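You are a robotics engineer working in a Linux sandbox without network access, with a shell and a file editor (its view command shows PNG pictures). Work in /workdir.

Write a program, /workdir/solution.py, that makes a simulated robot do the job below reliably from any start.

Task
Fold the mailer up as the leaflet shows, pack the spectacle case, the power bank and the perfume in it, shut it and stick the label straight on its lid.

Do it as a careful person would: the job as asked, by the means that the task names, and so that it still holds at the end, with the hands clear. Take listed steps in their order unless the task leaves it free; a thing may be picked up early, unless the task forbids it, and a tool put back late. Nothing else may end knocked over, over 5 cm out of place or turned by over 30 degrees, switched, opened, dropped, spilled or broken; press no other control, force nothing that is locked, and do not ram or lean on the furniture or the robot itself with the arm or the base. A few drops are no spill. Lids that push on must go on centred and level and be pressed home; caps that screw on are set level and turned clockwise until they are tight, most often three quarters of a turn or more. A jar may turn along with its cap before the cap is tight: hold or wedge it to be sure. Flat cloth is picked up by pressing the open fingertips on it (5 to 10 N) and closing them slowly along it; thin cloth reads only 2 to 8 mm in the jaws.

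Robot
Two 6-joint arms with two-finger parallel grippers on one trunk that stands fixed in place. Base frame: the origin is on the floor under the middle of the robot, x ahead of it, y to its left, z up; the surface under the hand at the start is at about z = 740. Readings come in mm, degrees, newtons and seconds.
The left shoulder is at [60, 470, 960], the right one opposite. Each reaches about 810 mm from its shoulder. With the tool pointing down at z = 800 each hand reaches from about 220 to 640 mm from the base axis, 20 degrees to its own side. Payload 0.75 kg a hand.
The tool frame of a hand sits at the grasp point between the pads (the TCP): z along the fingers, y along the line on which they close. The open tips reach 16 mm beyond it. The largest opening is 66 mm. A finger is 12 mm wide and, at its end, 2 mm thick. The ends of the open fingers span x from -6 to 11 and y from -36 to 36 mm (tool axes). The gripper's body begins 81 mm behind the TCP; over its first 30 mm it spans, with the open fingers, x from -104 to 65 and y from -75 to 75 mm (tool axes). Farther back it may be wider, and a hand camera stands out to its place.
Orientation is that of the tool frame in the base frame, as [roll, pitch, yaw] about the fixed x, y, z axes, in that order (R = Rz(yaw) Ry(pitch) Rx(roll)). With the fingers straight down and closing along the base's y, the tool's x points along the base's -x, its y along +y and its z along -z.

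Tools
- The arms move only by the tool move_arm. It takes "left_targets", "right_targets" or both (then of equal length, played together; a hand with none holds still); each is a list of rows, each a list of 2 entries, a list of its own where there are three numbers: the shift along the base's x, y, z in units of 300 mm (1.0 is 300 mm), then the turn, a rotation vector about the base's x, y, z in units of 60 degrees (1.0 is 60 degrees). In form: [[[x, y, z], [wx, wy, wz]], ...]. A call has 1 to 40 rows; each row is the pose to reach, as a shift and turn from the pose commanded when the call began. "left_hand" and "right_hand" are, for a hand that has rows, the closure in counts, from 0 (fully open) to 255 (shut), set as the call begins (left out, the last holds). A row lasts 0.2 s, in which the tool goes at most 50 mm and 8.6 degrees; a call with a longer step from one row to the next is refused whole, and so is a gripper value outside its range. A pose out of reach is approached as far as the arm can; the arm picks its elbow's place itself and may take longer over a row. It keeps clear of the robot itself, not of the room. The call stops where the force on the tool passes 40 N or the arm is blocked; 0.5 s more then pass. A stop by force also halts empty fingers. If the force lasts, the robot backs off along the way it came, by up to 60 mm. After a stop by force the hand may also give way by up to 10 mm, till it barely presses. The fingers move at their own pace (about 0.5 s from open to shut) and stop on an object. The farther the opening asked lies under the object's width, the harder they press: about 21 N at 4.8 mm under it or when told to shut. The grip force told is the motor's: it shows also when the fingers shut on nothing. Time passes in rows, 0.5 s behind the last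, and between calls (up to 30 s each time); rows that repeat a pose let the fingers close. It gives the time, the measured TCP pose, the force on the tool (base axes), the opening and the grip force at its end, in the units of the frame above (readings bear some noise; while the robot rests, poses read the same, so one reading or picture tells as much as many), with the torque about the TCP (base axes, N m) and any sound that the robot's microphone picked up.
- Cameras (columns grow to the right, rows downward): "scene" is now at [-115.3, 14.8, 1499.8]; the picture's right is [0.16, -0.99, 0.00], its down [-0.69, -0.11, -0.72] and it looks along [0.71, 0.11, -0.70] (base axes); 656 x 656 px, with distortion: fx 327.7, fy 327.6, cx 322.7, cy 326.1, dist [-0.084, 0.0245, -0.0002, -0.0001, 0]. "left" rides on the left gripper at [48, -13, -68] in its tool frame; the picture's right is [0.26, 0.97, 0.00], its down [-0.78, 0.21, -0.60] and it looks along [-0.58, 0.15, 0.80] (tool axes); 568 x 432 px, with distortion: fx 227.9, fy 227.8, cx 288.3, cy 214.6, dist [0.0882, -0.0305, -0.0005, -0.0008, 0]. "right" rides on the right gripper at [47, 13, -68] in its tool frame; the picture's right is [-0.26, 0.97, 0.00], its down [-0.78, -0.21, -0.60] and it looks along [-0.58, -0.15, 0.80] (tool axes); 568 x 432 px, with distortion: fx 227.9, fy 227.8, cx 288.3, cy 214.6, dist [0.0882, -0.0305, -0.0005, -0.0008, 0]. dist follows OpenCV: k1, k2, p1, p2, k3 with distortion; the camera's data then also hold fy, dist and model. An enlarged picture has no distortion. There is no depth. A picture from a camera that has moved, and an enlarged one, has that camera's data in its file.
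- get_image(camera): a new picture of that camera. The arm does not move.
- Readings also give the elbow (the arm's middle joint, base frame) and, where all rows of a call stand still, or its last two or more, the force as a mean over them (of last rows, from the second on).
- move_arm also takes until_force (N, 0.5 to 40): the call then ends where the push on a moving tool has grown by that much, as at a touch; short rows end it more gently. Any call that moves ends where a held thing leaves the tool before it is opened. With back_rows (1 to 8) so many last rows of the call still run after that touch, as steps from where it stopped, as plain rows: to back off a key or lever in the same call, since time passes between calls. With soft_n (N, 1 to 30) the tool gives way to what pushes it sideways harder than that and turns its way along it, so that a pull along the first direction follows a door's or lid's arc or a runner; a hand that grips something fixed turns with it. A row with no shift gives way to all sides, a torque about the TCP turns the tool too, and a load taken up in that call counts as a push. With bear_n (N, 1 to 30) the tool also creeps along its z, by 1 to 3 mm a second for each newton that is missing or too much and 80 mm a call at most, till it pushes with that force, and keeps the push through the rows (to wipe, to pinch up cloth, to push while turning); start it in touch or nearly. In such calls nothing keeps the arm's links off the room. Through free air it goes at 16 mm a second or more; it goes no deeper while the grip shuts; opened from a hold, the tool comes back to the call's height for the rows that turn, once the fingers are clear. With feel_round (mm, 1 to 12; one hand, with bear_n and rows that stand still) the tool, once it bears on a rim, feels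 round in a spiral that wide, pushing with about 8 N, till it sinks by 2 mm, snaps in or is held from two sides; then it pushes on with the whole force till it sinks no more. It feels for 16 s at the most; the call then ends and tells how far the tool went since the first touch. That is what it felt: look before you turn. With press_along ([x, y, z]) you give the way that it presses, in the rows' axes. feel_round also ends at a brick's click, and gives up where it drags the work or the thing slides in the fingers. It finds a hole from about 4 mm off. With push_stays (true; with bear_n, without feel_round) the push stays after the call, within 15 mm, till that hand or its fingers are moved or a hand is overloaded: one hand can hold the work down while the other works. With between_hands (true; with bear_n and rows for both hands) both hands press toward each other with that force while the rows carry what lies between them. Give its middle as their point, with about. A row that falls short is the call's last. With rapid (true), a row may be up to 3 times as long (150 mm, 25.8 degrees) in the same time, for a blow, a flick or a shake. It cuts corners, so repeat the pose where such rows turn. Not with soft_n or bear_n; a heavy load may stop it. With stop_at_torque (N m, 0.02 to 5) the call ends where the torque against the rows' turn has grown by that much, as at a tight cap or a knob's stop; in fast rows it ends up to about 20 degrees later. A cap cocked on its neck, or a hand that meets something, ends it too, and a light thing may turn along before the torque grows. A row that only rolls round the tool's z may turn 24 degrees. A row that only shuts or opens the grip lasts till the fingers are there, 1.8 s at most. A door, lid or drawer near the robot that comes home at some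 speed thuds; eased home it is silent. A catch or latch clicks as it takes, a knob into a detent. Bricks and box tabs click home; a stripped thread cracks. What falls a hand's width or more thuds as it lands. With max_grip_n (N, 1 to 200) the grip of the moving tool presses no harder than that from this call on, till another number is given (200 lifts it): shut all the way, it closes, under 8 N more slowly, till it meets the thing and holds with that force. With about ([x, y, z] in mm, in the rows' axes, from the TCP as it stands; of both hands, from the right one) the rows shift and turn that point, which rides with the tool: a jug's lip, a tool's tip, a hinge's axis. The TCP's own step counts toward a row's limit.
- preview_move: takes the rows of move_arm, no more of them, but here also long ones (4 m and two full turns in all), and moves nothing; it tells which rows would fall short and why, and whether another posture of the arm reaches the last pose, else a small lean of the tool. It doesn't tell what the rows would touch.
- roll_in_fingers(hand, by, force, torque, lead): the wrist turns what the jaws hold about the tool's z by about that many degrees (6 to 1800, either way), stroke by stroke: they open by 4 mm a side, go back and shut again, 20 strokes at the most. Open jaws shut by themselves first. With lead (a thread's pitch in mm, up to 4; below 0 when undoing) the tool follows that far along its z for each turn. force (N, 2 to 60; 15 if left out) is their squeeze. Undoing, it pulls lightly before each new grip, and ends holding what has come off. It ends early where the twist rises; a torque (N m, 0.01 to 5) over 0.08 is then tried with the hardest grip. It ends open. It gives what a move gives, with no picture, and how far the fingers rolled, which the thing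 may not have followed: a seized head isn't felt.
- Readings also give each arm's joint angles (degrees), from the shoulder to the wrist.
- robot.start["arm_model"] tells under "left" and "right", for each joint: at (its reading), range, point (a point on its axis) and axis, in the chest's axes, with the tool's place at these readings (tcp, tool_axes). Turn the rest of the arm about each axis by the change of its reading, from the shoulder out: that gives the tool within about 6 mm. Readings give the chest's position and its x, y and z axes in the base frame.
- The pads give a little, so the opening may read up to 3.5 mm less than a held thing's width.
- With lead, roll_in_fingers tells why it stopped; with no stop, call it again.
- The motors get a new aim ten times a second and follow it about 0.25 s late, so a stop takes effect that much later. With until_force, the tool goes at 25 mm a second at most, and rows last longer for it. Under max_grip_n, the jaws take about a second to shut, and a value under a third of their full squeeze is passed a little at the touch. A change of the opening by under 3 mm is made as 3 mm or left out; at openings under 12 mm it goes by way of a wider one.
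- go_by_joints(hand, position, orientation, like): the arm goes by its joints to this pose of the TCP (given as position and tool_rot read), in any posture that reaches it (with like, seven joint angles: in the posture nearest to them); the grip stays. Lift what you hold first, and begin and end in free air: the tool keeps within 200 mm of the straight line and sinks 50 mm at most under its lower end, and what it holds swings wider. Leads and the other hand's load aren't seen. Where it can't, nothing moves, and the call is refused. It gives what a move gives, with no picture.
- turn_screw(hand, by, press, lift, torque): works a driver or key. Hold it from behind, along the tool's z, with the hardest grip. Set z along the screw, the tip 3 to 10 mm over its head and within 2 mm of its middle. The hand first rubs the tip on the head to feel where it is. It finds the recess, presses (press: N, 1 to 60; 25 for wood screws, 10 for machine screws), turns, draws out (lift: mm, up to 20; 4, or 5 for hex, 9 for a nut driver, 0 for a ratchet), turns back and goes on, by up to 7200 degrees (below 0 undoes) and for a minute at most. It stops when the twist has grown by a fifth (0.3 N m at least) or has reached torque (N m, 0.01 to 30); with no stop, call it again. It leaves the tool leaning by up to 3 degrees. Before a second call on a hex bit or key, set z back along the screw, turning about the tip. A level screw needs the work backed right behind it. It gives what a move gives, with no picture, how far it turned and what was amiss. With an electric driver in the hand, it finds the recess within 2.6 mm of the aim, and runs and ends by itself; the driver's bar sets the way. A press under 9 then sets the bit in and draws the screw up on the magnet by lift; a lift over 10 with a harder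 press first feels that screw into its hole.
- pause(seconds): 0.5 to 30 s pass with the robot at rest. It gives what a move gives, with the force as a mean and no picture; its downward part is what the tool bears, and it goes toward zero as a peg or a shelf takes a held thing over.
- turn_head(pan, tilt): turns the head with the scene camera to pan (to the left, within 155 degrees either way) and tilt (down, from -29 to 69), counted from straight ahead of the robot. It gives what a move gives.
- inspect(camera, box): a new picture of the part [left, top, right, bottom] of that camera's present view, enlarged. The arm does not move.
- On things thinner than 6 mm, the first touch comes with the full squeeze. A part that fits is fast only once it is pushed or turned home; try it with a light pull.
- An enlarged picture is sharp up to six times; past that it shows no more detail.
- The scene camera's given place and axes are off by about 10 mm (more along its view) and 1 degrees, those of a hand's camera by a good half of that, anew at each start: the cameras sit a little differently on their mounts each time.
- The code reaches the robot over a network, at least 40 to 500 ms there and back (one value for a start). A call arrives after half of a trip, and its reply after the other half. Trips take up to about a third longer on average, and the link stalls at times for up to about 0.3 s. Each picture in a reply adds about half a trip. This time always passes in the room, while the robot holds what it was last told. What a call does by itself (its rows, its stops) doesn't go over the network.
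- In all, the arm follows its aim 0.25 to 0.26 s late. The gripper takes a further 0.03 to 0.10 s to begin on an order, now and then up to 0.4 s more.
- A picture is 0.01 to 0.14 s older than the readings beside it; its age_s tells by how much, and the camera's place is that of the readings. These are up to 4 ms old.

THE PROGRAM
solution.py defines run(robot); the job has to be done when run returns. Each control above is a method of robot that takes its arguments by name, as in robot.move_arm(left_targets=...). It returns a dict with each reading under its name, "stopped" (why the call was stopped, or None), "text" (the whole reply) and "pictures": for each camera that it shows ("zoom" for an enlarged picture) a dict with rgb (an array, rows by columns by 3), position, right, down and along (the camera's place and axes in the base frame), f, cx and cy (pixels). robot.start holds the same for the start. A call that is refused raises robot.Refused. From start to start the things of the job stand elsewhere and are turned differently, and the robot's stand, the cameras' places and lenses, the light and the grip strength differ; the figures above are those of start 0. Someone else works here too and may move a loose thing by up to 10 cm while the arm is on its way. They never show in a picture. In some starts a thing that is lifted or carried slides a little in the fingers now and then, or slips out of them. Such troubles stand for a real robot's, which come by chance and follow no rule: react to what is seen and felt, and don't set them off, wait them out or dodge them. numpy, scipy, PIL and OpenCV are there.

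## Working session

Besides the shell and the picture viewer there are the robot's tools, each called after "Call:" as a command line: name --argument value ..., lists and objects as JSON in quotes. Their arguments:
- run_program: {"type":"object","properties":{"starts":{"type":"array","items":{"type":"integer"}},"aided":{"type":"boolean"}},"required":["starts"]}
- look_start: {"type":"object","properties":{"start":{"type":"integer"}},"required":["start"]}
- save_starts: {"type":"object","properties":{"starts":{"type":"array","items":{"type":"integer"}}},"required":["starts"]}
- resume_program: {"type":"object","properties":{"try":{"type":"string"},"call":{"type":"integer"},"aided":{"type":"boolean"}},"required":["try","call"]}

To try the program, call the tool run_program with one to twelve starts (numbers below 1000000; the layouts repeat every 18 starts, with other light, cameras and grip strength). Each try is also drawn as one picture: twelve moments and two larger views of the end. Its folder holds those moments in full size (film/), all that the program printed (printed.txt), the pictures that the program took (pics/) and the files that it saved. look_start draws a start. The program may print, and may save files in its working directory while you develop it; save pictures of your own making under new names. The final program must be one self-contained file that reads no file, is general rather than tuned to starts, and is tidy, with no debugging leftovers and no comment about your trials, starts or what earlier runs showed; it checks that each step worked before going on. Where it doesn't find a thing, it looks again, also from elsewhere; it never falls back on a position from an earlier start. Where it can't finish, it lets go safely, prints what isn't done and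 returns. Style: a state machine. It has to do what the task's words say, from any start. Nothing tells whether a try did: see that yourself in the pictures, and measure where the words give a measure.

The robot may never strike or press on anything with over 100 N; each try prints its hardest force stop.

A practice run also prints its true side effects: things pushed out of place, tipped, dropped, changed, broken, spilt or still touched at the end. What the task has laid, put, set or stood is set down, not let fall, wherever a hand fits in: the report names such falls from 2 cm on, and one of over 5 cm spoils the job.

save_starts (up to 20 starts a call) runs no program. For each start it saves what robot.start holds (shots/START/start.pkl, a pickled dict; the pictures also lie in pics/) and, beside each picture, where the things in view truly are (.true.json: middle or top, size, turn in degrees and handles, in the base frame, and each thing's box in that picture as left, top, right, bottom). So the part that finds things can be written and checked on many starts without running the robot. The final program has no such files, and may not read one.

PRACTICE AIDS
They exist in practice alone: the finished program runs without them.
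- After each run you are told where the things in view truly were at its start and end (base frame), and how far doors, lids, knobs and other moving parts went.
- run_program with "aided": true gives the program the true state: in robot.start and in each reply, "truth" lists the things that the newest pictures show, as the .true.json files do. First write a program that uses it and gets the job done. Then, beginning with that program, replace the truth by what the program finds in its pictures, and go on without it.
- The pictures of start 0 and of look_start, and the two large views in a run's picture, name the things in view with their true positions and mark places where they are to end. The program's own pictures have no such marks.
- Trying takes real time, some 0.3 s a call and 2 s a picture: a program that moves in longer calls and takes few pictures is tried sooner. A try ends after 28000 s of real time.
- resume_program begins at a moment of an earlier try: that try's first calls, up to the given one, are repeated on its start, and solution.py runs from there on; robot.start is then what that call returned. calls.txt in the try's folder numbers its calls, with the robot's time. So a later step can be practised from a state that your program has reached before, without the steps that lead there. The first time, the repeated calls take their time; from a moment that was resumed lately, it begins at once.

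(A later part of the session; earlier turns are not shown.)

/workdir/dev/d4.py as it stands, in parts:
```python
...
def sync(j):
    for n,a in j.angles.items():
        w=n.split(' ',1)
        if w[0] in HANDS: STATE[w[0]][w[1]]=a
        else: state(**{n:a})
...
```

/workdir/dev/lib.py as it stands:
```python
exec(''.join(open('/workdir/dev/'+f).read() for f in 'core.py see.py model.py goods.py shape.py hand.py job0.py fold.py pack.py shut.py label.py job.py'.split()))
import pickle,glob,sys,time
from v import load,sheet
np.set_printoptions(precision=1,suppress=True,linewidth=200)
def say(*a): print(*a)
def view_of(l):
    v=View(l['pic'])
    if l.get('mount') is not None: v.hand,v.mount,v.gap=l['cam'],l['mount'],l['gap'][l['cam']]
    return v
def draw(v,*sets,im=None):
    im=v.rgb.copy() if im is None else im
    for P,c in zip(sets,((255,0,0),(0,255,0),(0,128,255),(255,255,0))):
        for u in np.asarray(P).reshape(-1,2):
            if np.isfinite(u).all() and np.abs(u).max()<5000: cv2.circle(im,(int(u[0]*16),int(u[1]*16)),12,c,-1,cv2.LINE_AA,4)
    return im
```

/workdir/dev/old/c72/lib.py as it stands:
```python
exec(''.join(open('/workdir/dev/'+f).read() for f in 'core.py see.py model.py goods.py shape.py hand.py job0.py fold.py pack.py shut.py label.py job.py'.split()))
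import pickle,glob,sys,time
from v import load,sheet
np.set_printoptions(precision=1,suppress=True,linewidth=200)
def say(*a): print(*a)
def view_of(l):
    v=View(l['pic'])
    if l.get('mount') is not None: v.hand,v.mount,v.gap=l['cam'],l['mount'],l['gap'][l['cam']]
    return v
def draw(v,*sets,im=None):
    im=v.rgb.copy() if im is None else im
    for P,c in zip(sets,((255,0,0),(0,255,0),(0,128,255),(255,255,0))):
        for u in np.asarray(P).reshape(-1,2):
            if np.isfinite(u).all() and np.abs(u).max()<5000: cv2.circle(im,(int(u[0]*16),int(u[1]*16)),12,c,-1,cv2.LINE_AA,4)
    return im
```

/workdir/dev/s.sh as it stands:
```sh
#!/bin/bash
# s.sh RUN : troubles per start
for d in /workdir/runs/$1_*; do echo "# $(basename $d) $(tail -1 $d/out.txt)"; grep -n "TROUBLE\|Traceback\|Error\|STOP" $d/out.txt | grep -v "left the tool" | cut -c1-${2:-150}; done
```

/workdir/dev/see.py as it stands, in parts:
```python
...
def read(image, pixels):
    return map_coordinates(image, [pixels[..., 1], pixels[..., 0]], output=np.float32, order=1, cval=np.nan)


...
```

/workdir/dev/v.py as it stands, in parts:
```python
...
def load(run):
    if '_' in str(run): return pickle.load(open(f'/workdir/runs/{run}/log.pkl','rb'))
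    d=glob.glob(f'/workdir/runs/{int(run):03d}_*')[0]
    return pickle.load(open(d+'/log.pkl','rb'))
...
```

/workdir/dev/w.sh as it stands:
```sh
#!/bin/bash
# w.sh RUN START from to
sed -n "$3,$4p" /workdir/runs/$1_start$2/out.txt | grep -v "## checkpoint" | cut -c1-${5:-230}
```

```bash
cd /workdir/dev && cat d4.py
```

```text
# dry run of the state machine: d4.py [v] [python to exec]
import sys
exec(open('lib.py').read()); exec(open('dry.py').read())
VERBOSE='v' in sys.argv[1:]
TYP={'lid':5,'back':44,'front':9,'left outer':47,'right outer':47,'left top':35,'right top':35,'tuck':44}
DY=0
for a in sys.argv[1:]:
    if '=' in a: exec(a)
def sync(j):
    for n,a in j.angles.items():
        w=n.split(' ',1)
        if w[0] in HANDS: STATE[w[0]][w[1]]=a
        else: state(**{n:a})
def see(j,*names):
    if j.state=='lift the lid' and getattr(j,'pried',0): j.angles['lid']=TYP['lid']
    if j.state=='raise the back wall': j.angles['back']=TYP['back']
    if j.state=='lift the front wall' and 'front' in names: j.angles['front']=TYP['front']
    if j.state=='fold the right back ear': j.angles['back']=TYP['back']-10
    sync(j)
def enter(j,s):
    j.state=s; sync(j); print('##',s); j.rig.clicks=0
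    if s=='peel the label': raise SystemExit
def mark(j,tag,h,off=None,**k):
    if tag=='trouble': raise SystemExit
    if tag=='lid': j.pried=1
    if tag=='lean-9': j.rig.clicks+=2
    if tag=='drawn': j.angles['back']=70 if j.angles['back']<60 else 88; sync(j)
    if tag=='r112' and h.name=='right': state('right',outer=90,top=90,inner=90)
    if tag.startswith('steer'): a,b=eval(tag[5:]); state(lid=a,tuck=b)
    if VERBOSE: print('--',tag)
Job.see=see; Job.enter=enter; Job.mark=mark; Job.do_pack=lambda j,g:None; DryRobot.Refused=KeyError
j=dry_job(Job,320,60,-20); j.stands={k:Place(*u).changed((0,DY,0)) for k,(u,z) in STANDS.items()}
try: j.run('lift the lid')
except SystemExit: print('rows',j.robot.rows,'calls',j.robot.calls)
if 'foot' in sys.argv: [print(k,v) for k,v in FOOT.items() if v[0]>150]
```

```bash
cd /workdir/dev && python3 - <<'E'
s=open('d4.py').read()
s=s.replace("    sync(j)\ndef enter","    sync(j)\n    class E: edge_along=lambda s,l:0\n    return E()\ndef enter")
open('d4.py','w').write(s)
E
python3 d4.py | grep -v "miss\|level\|pry" | tail -40
```

```text
raise_side:1361 l n=7 [-10. 212.  23.] [ 20.  38.  98.  46.  51. -28.] items=-6
raise_side:1370 l n=24 [-13.  30.  85.] [44. 34. 91. 44. 40. -5.] other=18
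raise_side:1370 r n=24 [-59. -43.  23.] [ 56.  34. 101.  19.  22. 146.] other=18
## roll the left wall
roll_side:1414 l n=3 [-10.  77.  54.] [ 45.  31. 105.  40.  18. -11.] l.inner/finger=-7
roll_side:1414 l n=2 [-10.  79.  40.] [ 49.  33. 101.  -1.  21.  32.] l.inner/rail=-10
latch:1442 l n=4 [-8. 94. 25.] [ 49.  34. 100. -11.  22.  41.] l.inner/rail=-17 l.wing/block=5
latch:1444 l n=3 [-8. 94. 25.] [ 56.  40.  89. -31.  44.  63.] other=18 l.lid/block=5 l.inner/rail=-12
latch:1447 l n=4 [-8. 95. 25.] [ 53.  37.  95. -25.  33.  56.] l.inner/rail=-14
## raise the right flap
carry:1350 l n=2 [-8. 95. 25.] [ 53.  37.  95. -25.  33.  56.] l.lid/block=0 l.wing/block=1
carry:1352 l n=8 [-8. 94. 25.] [ 52.  24. 120. -39.  33. 100.] l.lid/block=-8 l.tuck/block=-5 l.inner/finger=-6 l.wing/block=-2 r.lid/block=-10 r.tuck/block=-8
carry:1353 l n=3 [-8. 95. 25.] [ 52.  24. 120. -39.  33. 100.] l.lid/block=0 l.wing/block=1
raise_side:1360 l n=4 [-8. 98. 25.] [ 49.  21. 128. -52.  19. 111.] l.lid/block=1 l.inner/finger=-6 l.wing/block=-1
raise_side:1361 r n=26 [ -10. -212.   23.] [ 33.  46.  82.  44.  50. -11.] feeder=-0
raise_side:1365 l n=3 [-8. 95. 25.] [ 52.  24. 120. -39.  33. 100.] l.lid/block=0 l.wing/block=-0
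raise_side:1370 r n=24 [-16. -30.  84.] [55. 46. 71. 30. 31. 12.] other=19 r.tuck/block=-5
raise_side:1370 l n=24 [-8. 95. 25.] [ 52.  24. 120. -39.  33. 100.] other=17 l.lid/block=0 l.wing/block=1
raise_side:1372 r n=10 [ -13. -137.  169.] [43. 32. 76. 34. 53.  8.] r.tuck/block=-1
raise_side:1372 l n=10 [-8. 95. 25.] [ 52.  24. 120. -39.  33. 100.] l.lid/block=0 l.wing/block=1
## roll the right wall
roll_side:1405 r n=6 [  -3. -198.   73.] [ 31.  30. 105.  67.  32. -47.] feeder=2
roll_side:1414 r n=2 [-10. -79.  40.] [55. 41. 85. -6. 29. 40.] r.lid/block=1 r.tuck/block=3 r.wing/block=1
roll_side:1414 r n=2 [-10. -85.  29.] [ 58.  44.  79. -18.  39.  53.] r.lid/block=2 r.wing/block=1
latch:1444 r n=3 [ -8. -94.  25.] [ 60.  50.  69. -27.  55.  61.] other=15 r.lid/block=0 r.wing/block=1
leave_roll:1431 r n=3 [ -8. -94.  25.] [ 58.  46.  77. -22.  42.  56.] r.lid/block=0 r.wing/block=1
## place the mailer
## pack the power bank
## pack the perfume
## pack the spectacle case
## fold the left wing
fold_wing:1638 l n=4 [ 61.  61. 118.] [  27.   37.  102.   94.   56. -134.] l.wing/rail=-1
## fold the right wing
fold_wing:1638 r n=4 [ 61. -61. 118.] [  31.   39.   97.   95.   52. -131.] r.wing/rail=-1
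## fold the tuck
## shut the lid
steer_tuck:1691 r n=11 [ -5. -95.  66.] [ 41.  30. 104.  53.  33.  89.] r.lid/cam=1 r.wing/cam=1
   lid edge 0
## peel the label
rows 1684 calls 260
```

Call:
run_program --starts '[1,2,4,6,9,10]' --aided true

```text
start 1: the program ran to its end; ended at 106 s after 73 calls; force stops 0; side effects: none; picture: runs/076_start1/film.png
truly, at the start (base frame, mm): mailer middle [346.0, 21.0, 741.0], turned -125.0 degrees; spectacle case middle [302.0, 358.0, 753.0], turned -120.0 degrees; mailer inside top [349.0, 19.0, 743.0], turned -125.0 degrees; power bank middle [488.0, 332.0, 750.0], turned 152.0 degrees; perfume middle [339.0, 470.0, 753.0], turned -4.0 degrees; label middle [459.0, -283.0, 815.0], turned -114.0 degrees; mailer front wall middle [273.0, 73.0, 741.0], turned to 0.0 degrees (shut 90.0, open 0.0); mailer right outer wall middle [271.0, -85.0, 741.0], turned to -0.0 degrees (shut 90.0, open 0.0); mailer right front ear middle [203.0, -26.0, 741.0], turned to -0.0 degrees (shut 90.0, open 0.0); mailer right wall top middle [251.0, -113.0, 741.0], turned to 0.0 degrees (shut 90.0, open 0.0); mailer back wall middle [420.0, -31.0, 741.0], turned to -0.0 degrees (shut 90.0, open 0.0); mailer right back ear middle [349.0, -129.0, 741.0], turned to 0.0 degrees (shut 90.0, open 0.0); mailer right inner wall middle [231.0, -141.0, 741.0], turned to 0.0 degrees (shut 90.0, open 0.0); mailer left front ear middle [343.0, 172.0, 741.0], turned to -0.0 degrees (shut 90.0, open 0.0); mailer left outer wall middle [421.0, 127.0, 741.0], turned to -0.0 degrees (shut 90.0, open 0.0); mailer left back ear middle [489.0, 69.0, 741.0], turned to 0.0 degrees (shut 90.0, open 0.0)
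truly, at the end (base frame, mm): mailer middle [346.0, 21.0, 741.0], turned -125.0 degrees; spectacle case middle [302.0, 358.0, 753.0], turned -120.0 degrees; mailer inside top [349.0, 19.0, 743.0], turned -125.0 degrees; power bank middle [488.0, 332.0, 750.0], turned 152.0 degrees; perfume middle [339.0, 470.0, 753.0], turned -4.0 degrees; label middle [459.0, -283.0, 815.0], turned -114.0 degrees; mailer left front ear middle [343.0, 172.0, 741.0], turned to -0.0 degrees (shut 90.0, open 0.0); label feeder middle [504.0, -304.0, 777.0], turned -114.0 degrees; mailer right lid wing middle [429.0, -173.0, 741.0], turned to 0.0 degrees (shut 90.0, open 0.0); mailer right back ear middle [349.0, -129.0, 741.0], turned to 0.0 degrees (shut 90.0, open 0.0); mailer left inner wall middle [461.0, 184.0, 741.0], turned to 0.0 degrees (shut 90.0, open 0.0); mailer right inner wall middle [231.0, -141.0, 741.0], turned to 0.0 degrees (shut 90.0, open 0.0); mailer left wall top middle [442.0, 156.0, 741.0], turned to 0.0 degrees (shut 90.0, open 0.0); mailer right wall top middle [251.0, -113.0, 741.0], turned to 0.0 degrees (shut 90.0, open 0.0); mailer left outer wall middle [421.0, 127.0, 741.0], turned to -0.0 degrees (shut 90.0, open 0.0); mailer right outer wall middle [271.0, -85.0, 741.0], turned to -0.0 degrees (shut 90.0, open 0.0)
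truly, parts that move: mailer front wall turns from 90 (shut) to 0 (open) degrees: 0 at the start, 0 to 0 on the way, 0 at the end; mailer right outer wall turns from 90 (shut) to 0 (open) degrees: -0 at the start, -0 to -0 on the way, -0 at the end; mailer right front ear turns from 90 (shut) to 0 (open) degrees: -0 at the start, -0 to -0 on the way, -0 at the end; mailer right wall top turns from 90 (shut) to 0 (open) degrees: 0 at the start, 0 to 0 on the way, 0 at the end; mailer back wall turns from 90 (shut) to 0 (open) degrees: -0 at the start, -0 to -0 on the way, -0 at the end; mailer right back ear turns from 90 (shut) to 0 (open) degrees: 0 at the start, 0 to 0 on the way, 0 at the end; mailer right inner wall turns from 90 (shut) to 0 (open) degrees: 0 at the start, 0 to 0 on the way, 0 at the end; mailer left front ear turns from 90 (shut) to 0 (open) degrees: -0 at the start, -0 to -0 on the way, -0 at the end
Stopped, as the perfume is not in sight. Not done: find the other things, lift the lid, raise the back wall, lift the front wall, raise the front wall, fold the right front ear, fold the right back ear, fold the left front ear, fold the left back ear, raise the left flap, roll the left wall, raise the right flap, roll the right wall, place the mailer, pack the power bank, pack the perfume, pack the spectacle case, fold the left wing, fold the right wing, fold the tuck, shut the lid, peel the label, lay the label, press the label on.

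start 2: the program ran to its end; ended at 986 s after 649 calls; force stops 0; side effects: none; picture: runs/076_start2/film.png
truly, at the start (base frame, mm): mailer middle [344.0, 54.0, 741.0], turned -122.0 degrees; spectacle case middle [277.0, 335.0, 753.0], turned 34.0 degrees; mailer inside top [348.0, 52.0, 743.0], turned -122.0 degrees; power bank middle [510.0, 309.0, 750.0], turned -66.0 degrees; perfume middle [420.0, 437.0, 753.0], turned -8.0 degrees; label middle [381.0, -315.0, 815.0], turned -85.0 degrees; mailer left inner wall middle [450.0, 223.0, 741.0], turned to 0.0 degrees (shut 90.0, open 0.0); mailer left front ear middle [333.0, 204.0, 741.0], turned to -0.0 degrees (shut 90.0, open 0.0); mailer right outer wall middle [276.0, -57.0, 741.0], turned to -0.0 degrees (shut 90.0, open 0.0); mailer left wall top middle [432.0, 194.0, 741.0], turned to 0.0 degrees (shut 90.0, open 0.0); mailer right wall top middle [257.0, -86.0, 741.0], turned to 0.0 degrees (shut 90.0, open 0.0); mailer right front ear middle [205.0, -2.0, 741.0], turned to -0.0 degrees (shut 90.0, open 0.0); mailer right back ear middle [356.0, -96.0, 741.0], turned to 0.0 degrees (shut 90.0, open 0.0); mailer right inner wall middle [239.0, -115.0, 741.0], turned to 0.0 degrees (shut 90.0, open 0.0); mailer left outer wall middle [413.0, 164.0, 741.0], turned to -0.0 degrees (shut 90.0, open 0.0); mailer front wall middle [268.0, 101.0, 741.0], turned to 0.0 degrees (shut 90.0, open 0.0)
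truly, at the end (base frame, mm): mailer middle [388.0, 21.0, 741.0], turned -90.0 degrees; spectacle case middle [380.0, 38.0, 779.0], turned 89.0 degrees; label middle [387.0, 2.0, 804.0], turned -88.0 degrees; label feeder middle [430.0, -311.0, 777.0], turned -85.0 degrees; facecloth middle [303.0, 734.0, 761.0], its own corners [[317.0, 730.0, 742.0], [295.0, 637.0, 743.0], [257.0, 608.0, 744.0], [269.0, 866.0, 743.0]], 29% lying open; mailer left wall top middle [389.0, 116.0, 805.0], turned to 81.3 degrees (shut 90.0, open 0.0); mailer left outer wall middle [389.0, 119.0, 773.0], turned to 89.6 degrees (shut 90.0, open 0.0); mailer left inner wall middle [389.0, 112.0, 775.0], turned to 98.0 degrees (shut 90.0, open 0.0); mailer left lid wing middle [390.0, 108.0, 779.0], turned to 90.1 degrees (shut 90.0, open 0.0); basket middle [505.0, 685.0, 756.0], turned -90.0 degrees; mailer right wall top middle [388.0, -74.0, 805.0], turned to 80.3 degrees (shut 90.0, open 0.0)
truly, parts that move: mailer left inner wall turns from 90 (shut) to 0 (open) degrees: 0 at the start, 0 to 108.3 on the way, 98 at the end; mailer left front ear turns from 90 (shut) to 0 (open) degrees: -0 at the start, -77.3 to 159.6 on the way, 89.5 at the end; mailer right outer wall turns from 90 (shut) to 0 (open) degrees: -0 at the start, -4.5 to 90.4 on the way, 89.6 at the end; mailer left wall top turns from 90 (shut) to 0 (open) degrees: 0 at the start, 0 to 99.4 on the way, 81.3 at the end; mailer right wall top turns from 90 (shut) to 0 (open) degrees: 0 at the start, -0.3 to 99.7 on the way, 80.3 at the end; mailer right front ear turns from 90 (shut) to 0 (open) degrees: -0 at the start, -77.3 to 158.5 on the way, 89.5 at the end; mailer right back ear turns from 90 (shut) to 0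 (open) degrees: 0 at the start, -3.2 to 152.9 on the way, 89.5 at the end; mailer right inner wall turns from 90 (shut) to 0 (open) degrees: 0 at the start, 0 to 109.6 on the way, 99 at the end
The mailer is folded, packed, shut and labelled.

start 4: the program ran to its end; ended at 425 s after 263 calls; force stops 0; side effects: none; picture: runs/076_start4/film.png
truly, at the start (base frame, mm): mailer middle [301.0, 92.0, 741.0], turned -123.0 degrees; spectacle case middle [262.0, 385.0, 753.0], turned -46.0 degrees; mailer inside top [304.0, 90.0, 743.0], turned -123.0 degrees; power bank middle [494.0, 305.0, 750.0], turned 157.0 degrees; perfume middle [409.0, 396.0, 753.0], turned 144.0 degrees; label middle [434.0, -290.0, 815.0], turned -127.0 degrees; mailer right back ear middle [310.0, -58.0, 741.0], turned to 0.0 degrees (shut 90.0, open 0.0); mailer right outer wall middle [230.0, -17.0, 741.0], turned to -0.0 degrees (shut 90.0, open 0.0); mailer right wall top middle [211.0, -47.0, 741.0], turned to 0.0 degrees (shut 90.0, open 0.0); mailer back wall middle [377.0, 43.0, 741.0], turned to -0.0 degrees (shut 90.0, open 0.0); mailer right inner wall middle [193.0, -76.0, 741.0], turned to 0.0 degrees (shut 90.0, open 0.0); mailer right lid wing middle [392.0, -98.0, 741.0], turned to 0.0 degrees (shut 90.0, open 0.0); mailer front wall middle [225.0, 141.0, 741.0], turned to 0.0 degrees (shut 90.0, open 0.0); mailer lid middle [452.0, -5.0, 741.0], turned to -0.0 degrees (shut 90.0, open 0.0); mailer left back ear middle [441.0, 145.0, 741.0], turned to 0.0 degrees (shut 90.0, open 0.0); mailer left outer wall middle [371.0, 201.0, 741.0], turned to -0.0 degrees (shut 90.0, open 0.0)
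truly, at the end (base frame, mm): mailer middle [411.0, 25.0, 743.0], turned -91.0 degrees; spectacle case middle [262.0, 385.0, 753.0], turned -46.0 degrees; mailer inside top [415.0, 25.0, 745.0], turned -91.0 degrees; power bank middle [494.0, 305.0, 750.0], turned 157.0 degrees; perfume middle [409.0, 396.0, 753.0], turned 144.0 degrees; label middle [434.0, -290.0, 815.0], turned -127.0 degrees; label feeder middle [474.0, -320.0, 777.0], turned -127.0 degrees; mailer left inner wall middle [415.0, 224.0, 744.0], turned to 0.0 degrees (shut 90.0, open 0.0); mailer left wall top middle [414.0, 190.0, 744.0], turned to 0.4 degrees (shut 90.0, open 0.0); mailer right inner wall middle [407.0, -174.0, 744.0], turned to -0.0 degrees (shut 90.0, open 0.0); mailer left outer wall middle [414.0, 155.0, 743.0], turned to 0.1 degrees (shut 90.0, open 0.0); mailer left front ear middle [326.0, 148.0, 756.0], turned to -7.0 degrees (shut 90.0, open 0.0); mailer right wall top middle [407.0, -140.0, 743.0], turned to 0.2 degrees (shut 90.0, open 0.0); mailer left back ear middle [496.0, 144.0, 760.0], turned to -1.3 degrees (shut 90.0, open 0.0); mailer left lid wing middle [560.0, 132.0, 825.0], turned to 8.4 degrees (shut 90.0, open 0.0); mailer right outer wall middle [408.0, -105.0, 743.0], turned to 0.1 degrees (shut 90.0, open 0.0)
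truly, parts that move: mailer right back ear turns from 90 (shut) to 0 (open) degrees: 0 at the start, 0 to 0.1 on the way, 0.1 at the end; mailer right outer wall turns from 90 (shut) to 0 (open) degrees: -0 at the start, -0 to 0.2 on the way, 0.1 at the end; mailer right wall top turns from 90 (shut) to 0 (open) degrees: 0 at the start, 0 to 0.3 on the way, 0.2 at the end; mailer back wall turns from 90 (shut) to 0 (open) degrees: -0 at the start, -0 to 100.1 on the way, 40.5 at the end; mailer right inner wall turns from 90 (shut) to 0 (open) degrees: 0 at the start, 0 to 0 on the way, -0 at the end; mailer right lid wing turns from 90 (shut) to 0 (open) degrees: 0 at the start, -0.7 to 0.1 on the way, -0.7 at the end; mailer front wall turns from 90 (shut) to 0 (open) degrees: 0 at the start, 0 to 147.9 on the way, 25.5 at the end; mailer lid turns from 90 (shut) to 0 (open) degrees: -0 at the start, -0 to 22.9 on the way, 6.6 at the end
Stopped, as the front crease stands at 27 degrees. Not done: raise the front wall, fold the right front ear, fold the right back ear, fold the left front ear, fold the left back ear, raise the left flap, roll the left wall, raise the right flap, roll the right wall, place the mailer, pack the power bank, pack the perfume, pack the spectacle case, fold the left wing, fold the right wing, fold the tuck, shut the lid, peel the label, lay the label, press the label on.

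start 6: the program ran to its end; ended at 122 s after 79 calls; force stops 0; side effects: none; picture: runs/076_start6/film.png
truly, at the start (base frame, mm): mailer middle [369.0, 126.0, 741.0], turned -71.0 degrees; spectacle case middle [462.0, 477.0, 753.0], turned -73.0 degrees; mailer inside top [373.0, 128.0, 743.0], turned -71.0 degrees; power bank middle [581.0, 508.0, 750.0], turned 36.0 degrees; perfume middle [414.0, 356.0, 753.0], turned 7.0 degrees; label middle [566.0, -286.0, 815.0], turned -59.0 degrees; mailer left inner wall middle [306.0, 315.0, 741.0], turned to 0.0 degrees (shut 90.0, open 0.0); mailer left wall top middle [317.0, 283.0, 741.0], turned to 0.0 degrees (shut 90.0, open 0.0); mailer left outer wall middle [328.0, 250.0, 741.0], turned to -0.0 degrees (shut 90.0, open 0.0); mailer left back ear middle [415.0, 270.0, 741.0], turned to 0.0 degrees (shut 90.0, open 0.0); mailer right front ear middle [324.0, -17.0, 741.0], turned to -0.0 degrees (shut 90.0, open 0.0); mailer left lid wing middle [505.0, 289.0, 741.0], turned to 0.0 degrees (shut 90.0, open 0.0); mailer front wall middle [284.0, 97.0, 741.0], turned to 0.0 degrees (shut 90.0, open 0.0); mailer left front ear middle [246.0, 213.0, 741.0], turned to -0.0 degrees (shut 90.0, open 0.0); mailer right outer wall middle [411.0, 3.0, 741.0], turned to -0.0 degrees (shut 90.0, open 0.0); mailer right wall top middle [422.0, -30.0, 741.0], turned to 0.0 degrees (shut 90.0, open 0.0)
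truly, at the end (base frame, mm): mailer middle [369.0, 126.0, 741.0], turned -71.0 degrees; spectacle case middle [462.0, 477.0, 753.0], turned -73.0 degrees; mailer inside top [373.0, 128.0, 743.0], turned -71.0 degrees; perfume middle [414.0, 356.0, 753.0], turned 7.0 degrees; label middle [566.0, -286.0, 815.0], turned -59.0 degrees; mailer left wall top middle [317.0, 283.0, 741.0], turned to 0.0 degrees (shut 90.0, open 0.0); mailer left inner wall middle [306.0, 315.0, 741.0], turned to 0.0 degrees (shut 90.0, open 0.0); mailer left outer wall middle [328.0, 250.0, 741.0], turned to -0.0 degrees (shut 90.0, open 0.0); mailer left back ear middle [415.0, 270.0, 741.0], turned to 0.0 degrees (shut 90.0, open 0.0); mailer left front ear middle [246.0, 213.0, 741.0], turned to -0.0 degrees (shut 90.0, open 0.0); mailer left lid wing middle [505.0, 289.0, 741.0], turned to 0.0 degrees (shut 90.0, open 0.0); mailer back wall middle [455.0, 155.0, 741.0], turned to -0.0 degrees (shut 90.0, open 0.0); mailer front wall middle [284.0, 97.0, 741.0], turned to 0.0 degrees (shut 90.0, open 0.0); mailer lid middle [539.0, 184.0, 741.0], turned to -0.0 degrees (shut 90.0, open 0.0); label feeder middle [609.0, -260.0, 777.0], turned -59.0 degrees; mailer right inner wall middle [433.0, -62.0, 741.0], turned to 0.0 degrees (shut 90.0, open 0.0)
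truly, parts that move: mailer left inner wall turns from 90 (shut) to 0 (open) degrees: 0 at the start, 0 to 0 on the way, 0 at the end; mailer left wall top turns from 90 (shut) to 0 (open) degrees: 0 at the start, 0 to 0 on the way, 0 at the end; mailer left outer wall turns from 90 (shut) to 0 (open) degrees: -0 at the start, -0 to -0 on the way, -0 at the end; mailer left back ear turns from 90 (shut) to 0 (open) degrees: 0 at the start, 0 to 0 on the way, 0 at the end; mailer right front ear turns from 90 (shut) to 0 (open) degrees: -0 at the start, -0 to -0 on the way, -0 at the end; mailer left lid wing turns from 90 (shut) to 0 (open) degrees: 0 at the start, 0 to 0 on the way, 0 at the end; mailer front wall turns from 90 (shut) to 0 (open) degrees: 0 at the start, 0 to 0 on the way, 0 at the end; mailer left front ear turns from 90 (shut) to 0 (open) degrees: -0 at the start, -0 to -0 on the way, -0 at the end
Stopped, as the right hand's camera does not see the mailer well. Not done: calibrate, find the other things, lift the lid, raise the back wall, lift the front wall, raise the front wall, fold the right front ear, fold the right back ear, fold the left front ear, fold the left back ear, raise the left flap, roll the left wall, raise the right flap, roll the right wall, place the mailer, pack the power bank, pack the perfume, pack the spectacle case, fold the left wing, fold the right wing, fold the tuck, shut the lid, peel the label, lay the label, press the label on.

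start 9: the program ran to its end; ended at 1165 s after 740 calls; force stops 0; side effects: none; picture: runs/076_start9/film.png
truly, at the start (base frame, mm): mailer middle [306.0, 65.0, 741.0], turned -69.0 degrees; spectacle case middle [258.0, 424.0, 753.0], turned 137.0 degrees; mailer inside top [310.0, 67.0, 743.0], turned -69.0 degrees; power bank middle [503.0, 293.0, 750.0], turned -141.0 degrees; perfume middle [396.0, 396.0, 753.0], turned -116.0 degrees; label middle [423.0, -341.0, 815.0], turned -122.0 degrees; mailer right outer wall middle [354.0, -56.0, 741.0], turned to -0.0 degrees (shut 90.0, open 0.0); mailer right wall top middle [366.0, -88.0, 741.0], turned to 0.0 degrees (shut 90.0, open 0.0); mailer right back ear middle [434.0, -15.0, 741.0], turned to 0.0 degrees (shut 90.0, open 0.0); mailer right inner wall middle [379.0, -120.0, 741.0], turned to 0.0 degrees (shut 90.0, open 0.0); mailer right front ear middle [268.0, -80.0, 741.0], turned to -0.0 degrees (shut 90.0, open 0.0); mailer back wall middle [391.0, 98.0, 741.0], turned to -0.0 degrees (shut 90.0, open 0.0); mailer front wall middle [222.0, 32.0, 741.0], turned to 0.0 degrees (shut 90.0, open 0.0); mailer right lid wing middle [514.0, 28.0, 741.0], turned to 0.0 degrees (shut 90.0, open 0.0); mailer lid middle [474.0, 130.0, 741.0], turned to -0.0 degrees (shut 90.0, open 0.0); mailer left outer wall middle [259.0, 186.0, 741.0], turned to -0.0 degrees (shut 90.0, open 0.0)
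truly, at the end (base frame, mm): mailer middle [277.0, -37.0, 741.0], turned -69.0 degrees; spectacle case middle [263.0, -30.0, 778.0], turned -66.0 degrees; perfume middle [293.0, -77.0, 756.0], turned 22.0 degrees; label middle [288.0, -52.0, 843.0], turned -74.0 degrees; mailer right lid wing middle [304.0, -119.0, 819.0], turned to 92.9 degrees (shut 90.0, open 0.0); mailer right wall top middle [311.0, -126.0, 805.0], turned to 80.2 degrees (shut 90.0, open 0.0); label feeder middle [465.0, -367.0, 777.0], turned -122.0 degrees; mailer right outer wall middle [312.0, -129.0, 773.0], turned to 89.6 degrees (shut 90.0, open 0.0); mailer right inner wall middle [310.0, -123.0, 775.0], turned to 99.0 degrees (shut 90.0, open 0.0); mailer tuck flap middle [217.0, -60.0, 865.0], turned to 45.0 degrees (shut 90.0, open 0.0); mailer left wall top middle [243.0, 52.0, 805.0], turned to 78.3 degrees (shut 90.0, open 0.0); mailer lid middle [287.0, -33.0, 837.0], turned to 53.9 degrees (shut 90.0, open 0.0); mailer left lid wing middle [243.0, 43.0, 819.0], turned to 89.0 degrees (shut 90.0, open 0.0); mailer left outer wall middle [242.0, 55.0, 773.0], turned to 89.7 degrees (shut 90.0, open 0.0); mailer front wall middle [222.0, -58.0, 773.0], turned to 90.6 degrees (shut 90.0, open 0.0); mailer back wall middle [332.0, -16.0, 773.0], turned to 91.2 degrees (shut 90.0, open 0.0)
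truly, parts that move: mailer right outer wall turns from 90 (shut) to 0 (open) degrees: -0 at the start, -4.8 to 90.4 on the way, 89.6 at the end; mailer right wall top turns from 90 (shut) to 0 (open) degrees: 0 at the start, -0.4 to 99.6 on the way, 80.2 at the end; mailer right back ear turns from 90 (shut) to 0 (open) degrees: 0 at the start, -1.1 to 164.3 on the way, 89.5 at the end; mailer right inner wall turns from 90 (shut) to 0 (open) degrees: 0 at the start, 0 to 109.2 on the way, 99 at the end; mailer right front ear turns from 90 (shut) to 0 (open) degrees: -0 at the start, -78 to 162.3 on the way, 89.5 at the end; mailer back wall turns from 90 (shut) to 0 (open) degrees: -0 at the start, -0 to 98.3 on the way, 91.2 at the end; mailer front wall turns from 90 (shut) to 0 (open) degrees: 0 at the start, 0 to 161.2 on the way, 90.6 at the end; mailer right lid wing turns from 90 (shut) to 0 (open) degrees: 0 at the start, 0 to 172 on the way, 92.9 at the end
Stopped, as the mailer does not look as it should. Not done: press the label on.

start 10: the program ran to its end; ended at 379 s after 244 calls; force stops 0; side effects: none; picture: runs/076_start10/film.png
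truly, at the start (base frame, mm): mailer middle [291.0, 51.0, 741.0], turned -63.0 degrees; spectacle case middle [265.0, 437.0, 753.0], turned -57.0 degrees; mailer inside top [295.0, 52.0, 743.0], turned -63.0 degrees; power bank middle [524.0, 357.0, 750.0], turned 55.0 degrees; perfume middle [383.0, 372.0, 753.0], turned -74.0 degrees; label middle [314.0, -356.0, 815.0], turned -76.0 degrees; mailer front wall middle [210.0, 10.0, 741.0], turned to 0.0 degrees (shut 90.0, open 0.0); mailer right front ear middle [265.0, -98.0, 741.0], turned to -0.0 degrees (shut 90.0, open 0.0); mailer right outer wall middle [349.0, -66.0, 741.0], turned to -0.0 degrees (shut 90.0, open 0.0); mailer right wall top middle [365.0, -97.0, 741.0], turned to 0.0 degrees (shut 90.0, open 0.0); mailer back wall middle [372.0, 91.0, 741.0], turned to -0.0 degrees (shut 90.0, open 0.0); mailer right back ear middle [425.0, -18.0, 741.0], turned to 0.0 degrees (shut 90.0, open 0.0); mailer right inner wall middle [380.0, -128.0, 741.0], turned to 0.0 degrees (shut 90.0, open 0.0); mailer left outer wall middle [233.0, 167.0, 741.0], turned to -0.0 degrees (shut 90.0, open 0.0); mailer left back ear middle [317.0, 199.0, 741.0], turned to 0.0 degrees (shut 90.0, open 0.0); mailer left wall top middle [218.0, 198.0, 741.0], turned to 0.0 degrees (shut 90.0, open 0.0)
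truly, at the end (base frame, mm): mailer middle [382.0, -10.0, 772.0], turned -107.0 degrees; spectacle case middle [265.0, 437.0, 753.0], turned -57.0 degrees; mailer inside top [386.0, -11.0, 771.0], turned -107.0 degrees; power bank middle [524.0, 357.0, 750.0], turned 55.0 degrees; perfume middle [383.0, 372.0, 753.0], turned -74.0 degrees; label middle [314.0, -356.0, 815.0], turned -76.0 degrees; label feeder middle [363.0, -344.0, 777.0], turned -76.0 degrees; mailer right inner wall middle [325.0, -201.0, 773.0], turned to -0.0 degrees (shut 90.0, open 0.0); mailer right wall top middle [334.0, -168.0, 773.0], turned to 0.2 degrees (shut 90.0, open 0.0); mailer right outer wall middle [344.0, -134.0, 773.0], turned to 0.6 degrees (shut 90.0, open 0.0); mailer left inner wall middle [464.0, 116.0, 842.0], turned to 1.5 degrees (shut 90.0, open 0.0); mailer left wall top middle [447.0, 120.0, 813.0], turned to 41.2 degrees (shut 90.0, open 0.0); mailer right front ear middle [342.0, -98.0, 815.0], turned to 87.9 degrees (shut 90.0, open 0.0); mailer left front ear middle [397.0, 86.0, 815.0], turned to 86.2 degrees (shut 90.0, open 0.0); mailer right back ear middle [429.0, -127.0, 769.0], turned to 82.4 degrees (shut 90.0, open 0.0); mailer left outer wall middle [428.0, 102.0, 791.0], turned to 45.0 degrees (shut 90.0, open 0.0)
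truly, parts that move: mailer front wall turns from 90 (shut) to 0 (open) degrees: 0 at the start, 0 to 161.5 on the way, 89.1 at the end; mailer right front ear turns from 90 (shut) to 0 (open) degrees: -0 at the start, -78.9 to 160.4 on the way, 87.9 at the end; mailer right outer wall turns from 90 (shut) to 0 (open) degrees: -0 at the start, -0 to 1.1 on the way, 0.6 at the end; mailer right wall top turns from 90 (shut) to 0 (open) degrees: 0 at the start, 0 to 0.2 on the way, 0.2 at the end; mailer back wall turns from 90 (shut) to 0 (open) degrees: -0 at the start, -0 to 97.1 on the way, 31.6 at the end; mailer right back ear turns from 90 (shut) to 0 (open) degrees: 0 at the start, -3 to 159.3 on the way, 82.4 at the end; mailer right inner wall turns from 90 (shut) to 0 (open) degrees: 0 at the start, 0 to 0 on the way, -0 at the end; mailer left outer wall turns from 90 (shut) to 0 (open) degrees: -0 at the start, -0.1 to 90.4 on the way, 45 at the end
Stopped, as the mailer does not look as it should. Not done: raise the left flap, roll the left wall, raise the right flap, roll the right wall, place the mailer, pack the power bank, pack the perfume, pack the spectacle case, fold the left wing, fold the right wing, fold the tuck, shut the lid, peel the label, lay the label, press the label on.
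```

```bash
cd /workdir/dev && ./s.sh 076
```

```text
# 076_start1 real 145 robot 106.4 calls 73
12:TROUBLE find the other things: the perfume is not in sight
21:TROUBLE find the other things: the perfume is not in sight
# 076_start10 real 719 robot 379.3 calls 244
75:TROUBLE raise the left flap: the mailer does not look as it should
79:TROUBLE raise the left flap: the mailer does not look as it should
# 076_start2 real 1894 robot 986.2 calls 649
# 076_start4 real 704 robot 425.1 calls 263
51:TROUBLE raise the front wall: the front crease stands at 55 degrees
66:TROUBLE raise the front wall: the front crease stands at 27 degrees
# 076_start6 real 154 robot 122.3 calls 79
4:TROUBLE calibrate: the right hand's camera does not see the mailer well
10:TROUBLE calibrate: the right hand's camera does not see the mailer well
# 076_start9 real 2355 robot 1164.8 calls 740
107:TROUBLE roll the left wall: the left wall's tabs do not click
292:TROUBLE press the label on: the label does not lie straight on the lid
299:TROUBLE press the label on: the mailer does not look as it should
```

```bash
cd /workdir/dev
./w.sh 076 1 1 24 160; echo; ./w.sh 076 6 1 14 160; cat goods.py
```

```text
## 0 find the mailer 0.0 
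## 1 calibrate 8.3 
cal [ 0.9  0.9  1.6  1.   1.5  0.7  0.6  2.   0.8 20.   1.4  1.9  1.5  3.1  1.   0.8]
## 2 find the other things 76.3 
   seek power bank None 0.9 [494.4 316.8 740. ] 156
   seek perfume None 0.3 [328.6 454.  740. ] 42
   seek perfume left 0.2 [376.4 464.9 740. ] 6
   seek perfume left 0.3 [325.4 465.4 740. ] 60
   seek perfume left 0.2 [326.9 469.9 740. ] 78
TROUBLE find the other things: the perfume is not in sight
   trouble 23 l [-222.5  313.   253.1] F [-2.2 -1.5 -0.5] g 65.9  [346.  21. -35.] t 0
## 3 find the other things 91.4 
   seek power bank None 0.9 [494.5 316.8 740. ] 156
   seek perfume None 0.3 [329.7 453.6 740. ] 54
   seek perfume left 0.2 [375.  465.7 740. ] 6
   seek perfume left 0.4 [325.9 466.8 740. ] 54
   seek perfume left 0.2 [325.8 470.  740. ] 78
TROUBLE find the other things: the perfume is not in sight
   trouble 29 l [-223.   314.8  253.6] F [-3.4 -1.1 -0.5] g 65.9  [346.  21. -35.] t 0
END find the other things 
real 145 robot 106.4 calls 73

## 0 find the mailer 0.0 
## 1 calibrate 8.1 
TROUBLE calibrate: the right hand's camera does not see the mailer well
   trouble 13 l [  6.8 324.7 284.2] F [ 1.4 -0.   0.8] g 66.0  [369. 126.  19.] t 0
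## 2 find the mailer 62.8 
## 3 calibrate 69.3 
TROUBLE calibrate: the right hand's camera does not see the mailer well
   trouble 27 l [  6.2 324.2 284.9] F [ 1.  -0.1  1.1] g 66.0  [369. 126.  19.] t 0
END calibrate 
real 154 robot 122.3 calls 79


# ---------------------------------------------------------------- finding the goods

PLATFORM = vec(182, 836)        # how far ahead and how high the platform under the arms reaches
CORNERS = np.array(list(product((-0.5, 0.5), (-0.5, 0.5), (0, 1))))


def filled(view, *outlines):
    """The mask of the pixels that convex bodies cover."""
    mask = np.zeros(view.light.shape, np.uint8)
    for points in outlines:
        cv2.fillConvexPoly(mask, cv2.convexHull(np.round(view.project(points)).astype(np.int32)), 1)
    return mask > 0


def open_view(view):
    """The mask of the pixels that neither the platform nor the camera's own fingers can hide."""
    rows, columns = np.indices(view.light.shape)[:, ::4, ::4]
    pixels = np.stack([columns, rows], -1)
    rays = view.on_level(pixels, view.pose[0][2] - 1) - view.pose[0]
    free = view.pose[0][0] + rays[:, 0] * max(0.0, view.pose[0][2] - PLATFORM[1]) > PLATFORM[0] + 12
    if view.hand:
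        local = rays @ view.pose[1] @ view.mount[1].T
        x, y = (view.mount[0] + local * ((TIP[2] - view.mount[0][2]) / np.maximum(local[:, 2:], 1e-3)))[:, :2].T
        free &= (x > 12) | (np.abs(y) < view.gap / 2 - 4)
    return cv2.resize(free.reshape(rows.shape).astype(np.uint8), view.light.shape[::-1], interpolation=cv2.INTER_NEAREST) > 0


def balanced(view):
    """The picture's colours as shares of the table's."""
    pale = view.smooth[::4, ::4].reshape(-1, 3)
    light = pale.min(1)
    low, high = np.percentile(light, (80, 95))
    return view.smooth / np.median(pale[(light >= low) & (light <= high)], 0)


def coloured(view, colour):
    """The mask of the pixels that are red, green or black."""
    r, g, b = np.moveaxis(balanced(view), -1, 0)
    tests = {"red": (r > 1.45 * g + 0.02) & (b > 0.72 * g), "green": (g > 1.35 * r + 0.02) & (g > 1.08 * b),
             "black": (np.maximum(r, g) < 0.42) & (r < 1.12 * b + 0.02) & (g < 1.3 * r + 0.02)}
    mask = cv2.morphologyEx(tests[colour].astype(np.uint8), cv2.MORPH_OPEN, np.ones((2, 2), np.uint8))
    return cv2.morphologyEx(mask, cv2.MORPH_CLOSE, np.ones((7, 7), np.uint8)) > 0


def find_block(view, colour, size, likely):
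    """The block of this colour and size that stands where likely holds: how well it agrees (up to 1) and its rough place."""
    free = open_view(view)
    count, blobs, stats, _ = cv2.connectedComponentsWithStats((coloured(view, colour) & free).astype(np.uint8))
    best = 0.0, None
    for index in sorted(range(1, count), key=lambda k: -stats[k, cv2.CC_STAT_AREA])[:8]:
        blob = np.zeros(blobs.shape, np.uint8)
        cv2.fillConvexPoly(blob, cv2.convexHull(cv2.findNonZero((blobs == index).astype(np.uint8))), 1)
        middle, blob = np.argwhere(blob).mean(0)[::-1], blob > 0
        x, y, _ = view.on_level(middle, TABLE + size[2] / 2)[0]
        for angle in range(0, 180, 6) if likely(x, y) else ():
            place = Place(x, y, angle)
            shape = filled(view, place.at(CORNERS * size)) & free
            score = (shape & blob).sum() / (shape | blob).sum()
            if score > best[0]:
                best = score, place
    return best


def block_edges(view, place, size, rounded=0.7):
    """The edges of a block that bound it in a picture."""
    eye, half = place.local(view.pose[0]) - UP * size[2] / 2, size / 2
    edges = []
    for along, (a, b) in product(range(3), product((-1, 1), repeat=2)):
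        way, first, second = np.eye(3)[along], a * np.eye(3)[along - 1], b * np.eye(3)[along - 2]
        if (eye @ first > half @ np.abs(first)) != (eye @ second > half @ np.abs(second)):
            edges += [((first + second) * (half - rounded) + way * t + UP * half[2], way, first + second)
                      for t in np.arange(9 - half[along], half[along] - 8, 3)]
    return as_edges(*zip(*edges))


def fit_block(view, place, size, reaches):
    """The exact place of a dark or strongly coloured block on the pale table."""
    depth, free = -np.sqrt(np.minimum(balanced(view).min(-1), 1.0)).astype(np.float32), open_view(view)
    depth = cv2.morphologyEx(depth, cv2.MORPH_CLOSE, np.ones((7, 7), np.uint8))

    def seek(_, u, n, reach):
        found, height = steps_across(depth, u, n, reach, free)
        return found, height > 0.05

    edges = block_edges(view, place, size)
    seen = read(free.astype(np.float32), view.project(place.at(edges[0]))) > 0.5
    return fit_place(view, place, edges[:, seen], reaches, seek)[0] if seen.sum() > 10 else place
```

View /workdir/runs/076_start2/film.png

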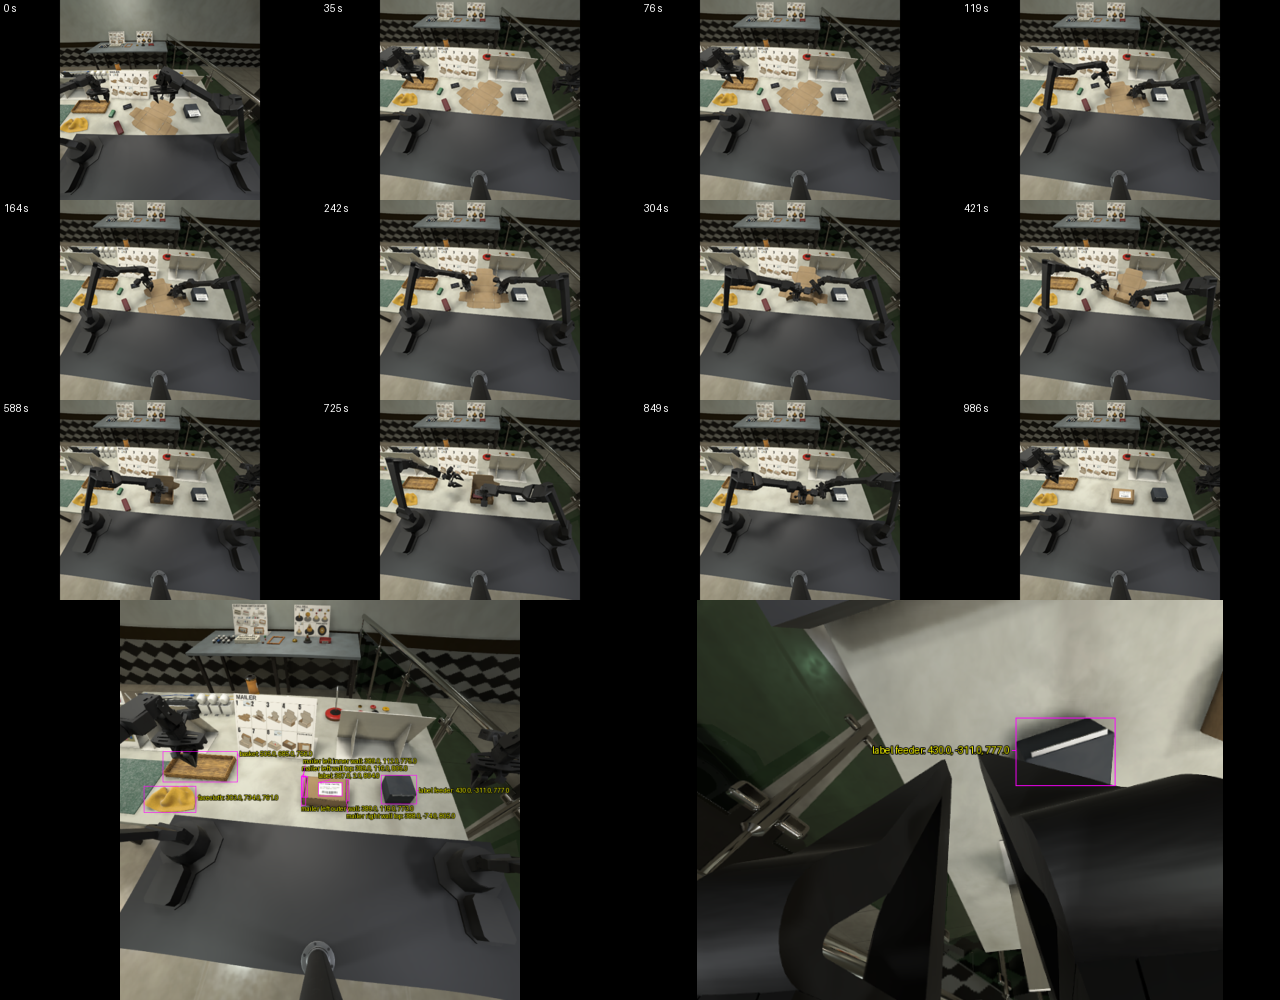

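```bash
cd /workdir/dev && cat lib.py ov.py v.py; python3 - <<'E'
exec(open('lib.py').read())
import pickle
L=pickle.load(open('../runs/076_start1/log.pkl','rb'))
for i,l in enumerate(L): print(i,l['name'],l['cam'],l['pic']['rgb'].shape,end=' | ')
E
```

```text
exec(''.join(open('/workdir/dev/'+f).read() for f in 'core.py see.py model.py goods.py shape.py hand.py job0.py fold.py pack.py shut.py label.py job.py'.split()))
import pickle,glob,sys,time
from v import load,sheet
np.set_printoptions(precision=1,suppress=True,linewidth=200)
def say(*a): print(*a)
def view_of(l):
    v=View(l['pic'])
    if l.get('mount') is not None: v.hand,v.mount,v.gap=l['cam'],l['mount'],l['gap'][l['cam']]
    return v
def draw(v,*sets,im=None):
    im=v.rgb.copy() if im is None else im
    for P,c in zip(sets,((255,0,0),(0,255,0),(0,128,255),(255,255,0))):
        for u in np.asarray(P).reshape(-1,2):
            if np.isfinite(u).all() and np.abs(u).max()<5000: cv2.circle(im,(int(u[0]*16),int(u[1]*16)),12,c,-1,cv2.LINE_AA,4)
    return im
# ov.py run_start:idx ... -> overlays
__name__='x'; exec(open('t30.py').read())
ims=[];names=[];C={}
for a in sys.argv[3:]:
    r,i=a.split(':'); r=r.replace('_','_start'); L=C[r]=C.get(r) or load(r); l=L[int(i)]; v=View(l['pic'])
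    ims.append(overlay(v,Shape(Place(*l['shape'][0]),l['shape'][1])) if 'shape' in l else v.rgb); names.append(a+' '+l['name'])
sheet(ims,int(sys.argv[1]),int(sys.argv[2]),'/workdir/pics/v.png',names)
import sys,pickle,glob,numpy as np,cv2
from PIL import Image
sys.path.insert(0,'/workdir/dev')
def load(run):
    if '_' in str(run): return pickle.load(open(f'/workdir/runs/{run}/log.pkl','rb'))
    d=glob.glob(f'/workdir/runs/{int(run):03d}_*')[0]
    return pickle.load(open(d+'/log.pkl','rb'))
def sheet(ims,cols,w,out,names=None):
    T=[]
    for i,im in enumerate(ims):
        im=cv2.resize(np.ascontiguousarray(im),(w,int(im.shape[0]*w/im.shape[1])),interpolation=cv2.INTER_AREA)
        if names: cv2.putText(im,str(names[i]),(3,14),cv2.FONT_HERSHEY_SIMPLEX,0.5,(255,255,0),1,cv2.LINE_AA)
        T.append(im)
    rows=[]
    for i in range(0,len(T),cols):
        r=T[i:i+cols]; h=max(t.shape[0] for t in r)
        r=[np.pad(t,((0,h-t.shape[0]),(0,0),(0,0))) for t in r]+[np.zeros((h,w,3),np.uint8)]*(cols-len(r))
        rows.append(np.hstack(r))
    Image.fromarray(np.vstack(rows)).save(out)
if __name__=='__main__':
    L=load(sys.argv[1]); cols=int(sys.argv[2]); w=int(sys.argv[3])
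    idx=eval(sys.argv[4]) if len(sys.argv)>4 else range(len(L))
    sheet([L[i]['pic']['rgb'] for i in idx],cols,w,'/workdir/pics/v.png',[f"{i} {L[i]['name']}" for i in idx])
    print(len(L))
0 find the mailer scene (656, 656, 3) | 1 calibrate left (432, 568, 3) | 2 calibrate left (432, 568, 3) | 3 calibrate left (432, 568, 3) | 4 calibrate left (432, 568, 3) | 5 calibrate left (432, 568, 3) | 6 calibrate left (432, 568, 3) | 7 calibrate left (432, 568, 3) | 8 calibrate right (432, 568, 3) | 9 calibrate right (432, 568, 3) | 10 calibrate right (432, 568, 3) | 11 calibrate right (432, 568, 3) | 12 calibrate right (432, 568, 3) | 13 calibrate right (432, 568, 3) | 14 calibrate right (432, 568, 3) | 15 calibrate right (432, 568, 3) | 16 calibrate right (432, 568, 3) | 17 calibrate scene (656, 656, 3) | 18 find the other things scene (656, 656, 3) | 19 find the other things scene (656, 656, 3) | 20 find the other things left (432, 568, 3) | 21 find the other things left (432, 568, 3) | 22 find the other things left (432, 568, 3) | 23 trouble scene (656, 656, 3) | 24 find the other things scene (656, 656, 3) | 25 find the other things scene (656, 656, 3) | 26 find the other things left (432, 568, 3) | 27 find the other things left (432, 568, 3) | 28 find the other things left (432, 568, 3) | 29 trouble scene (656, 656, 3) | 
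```

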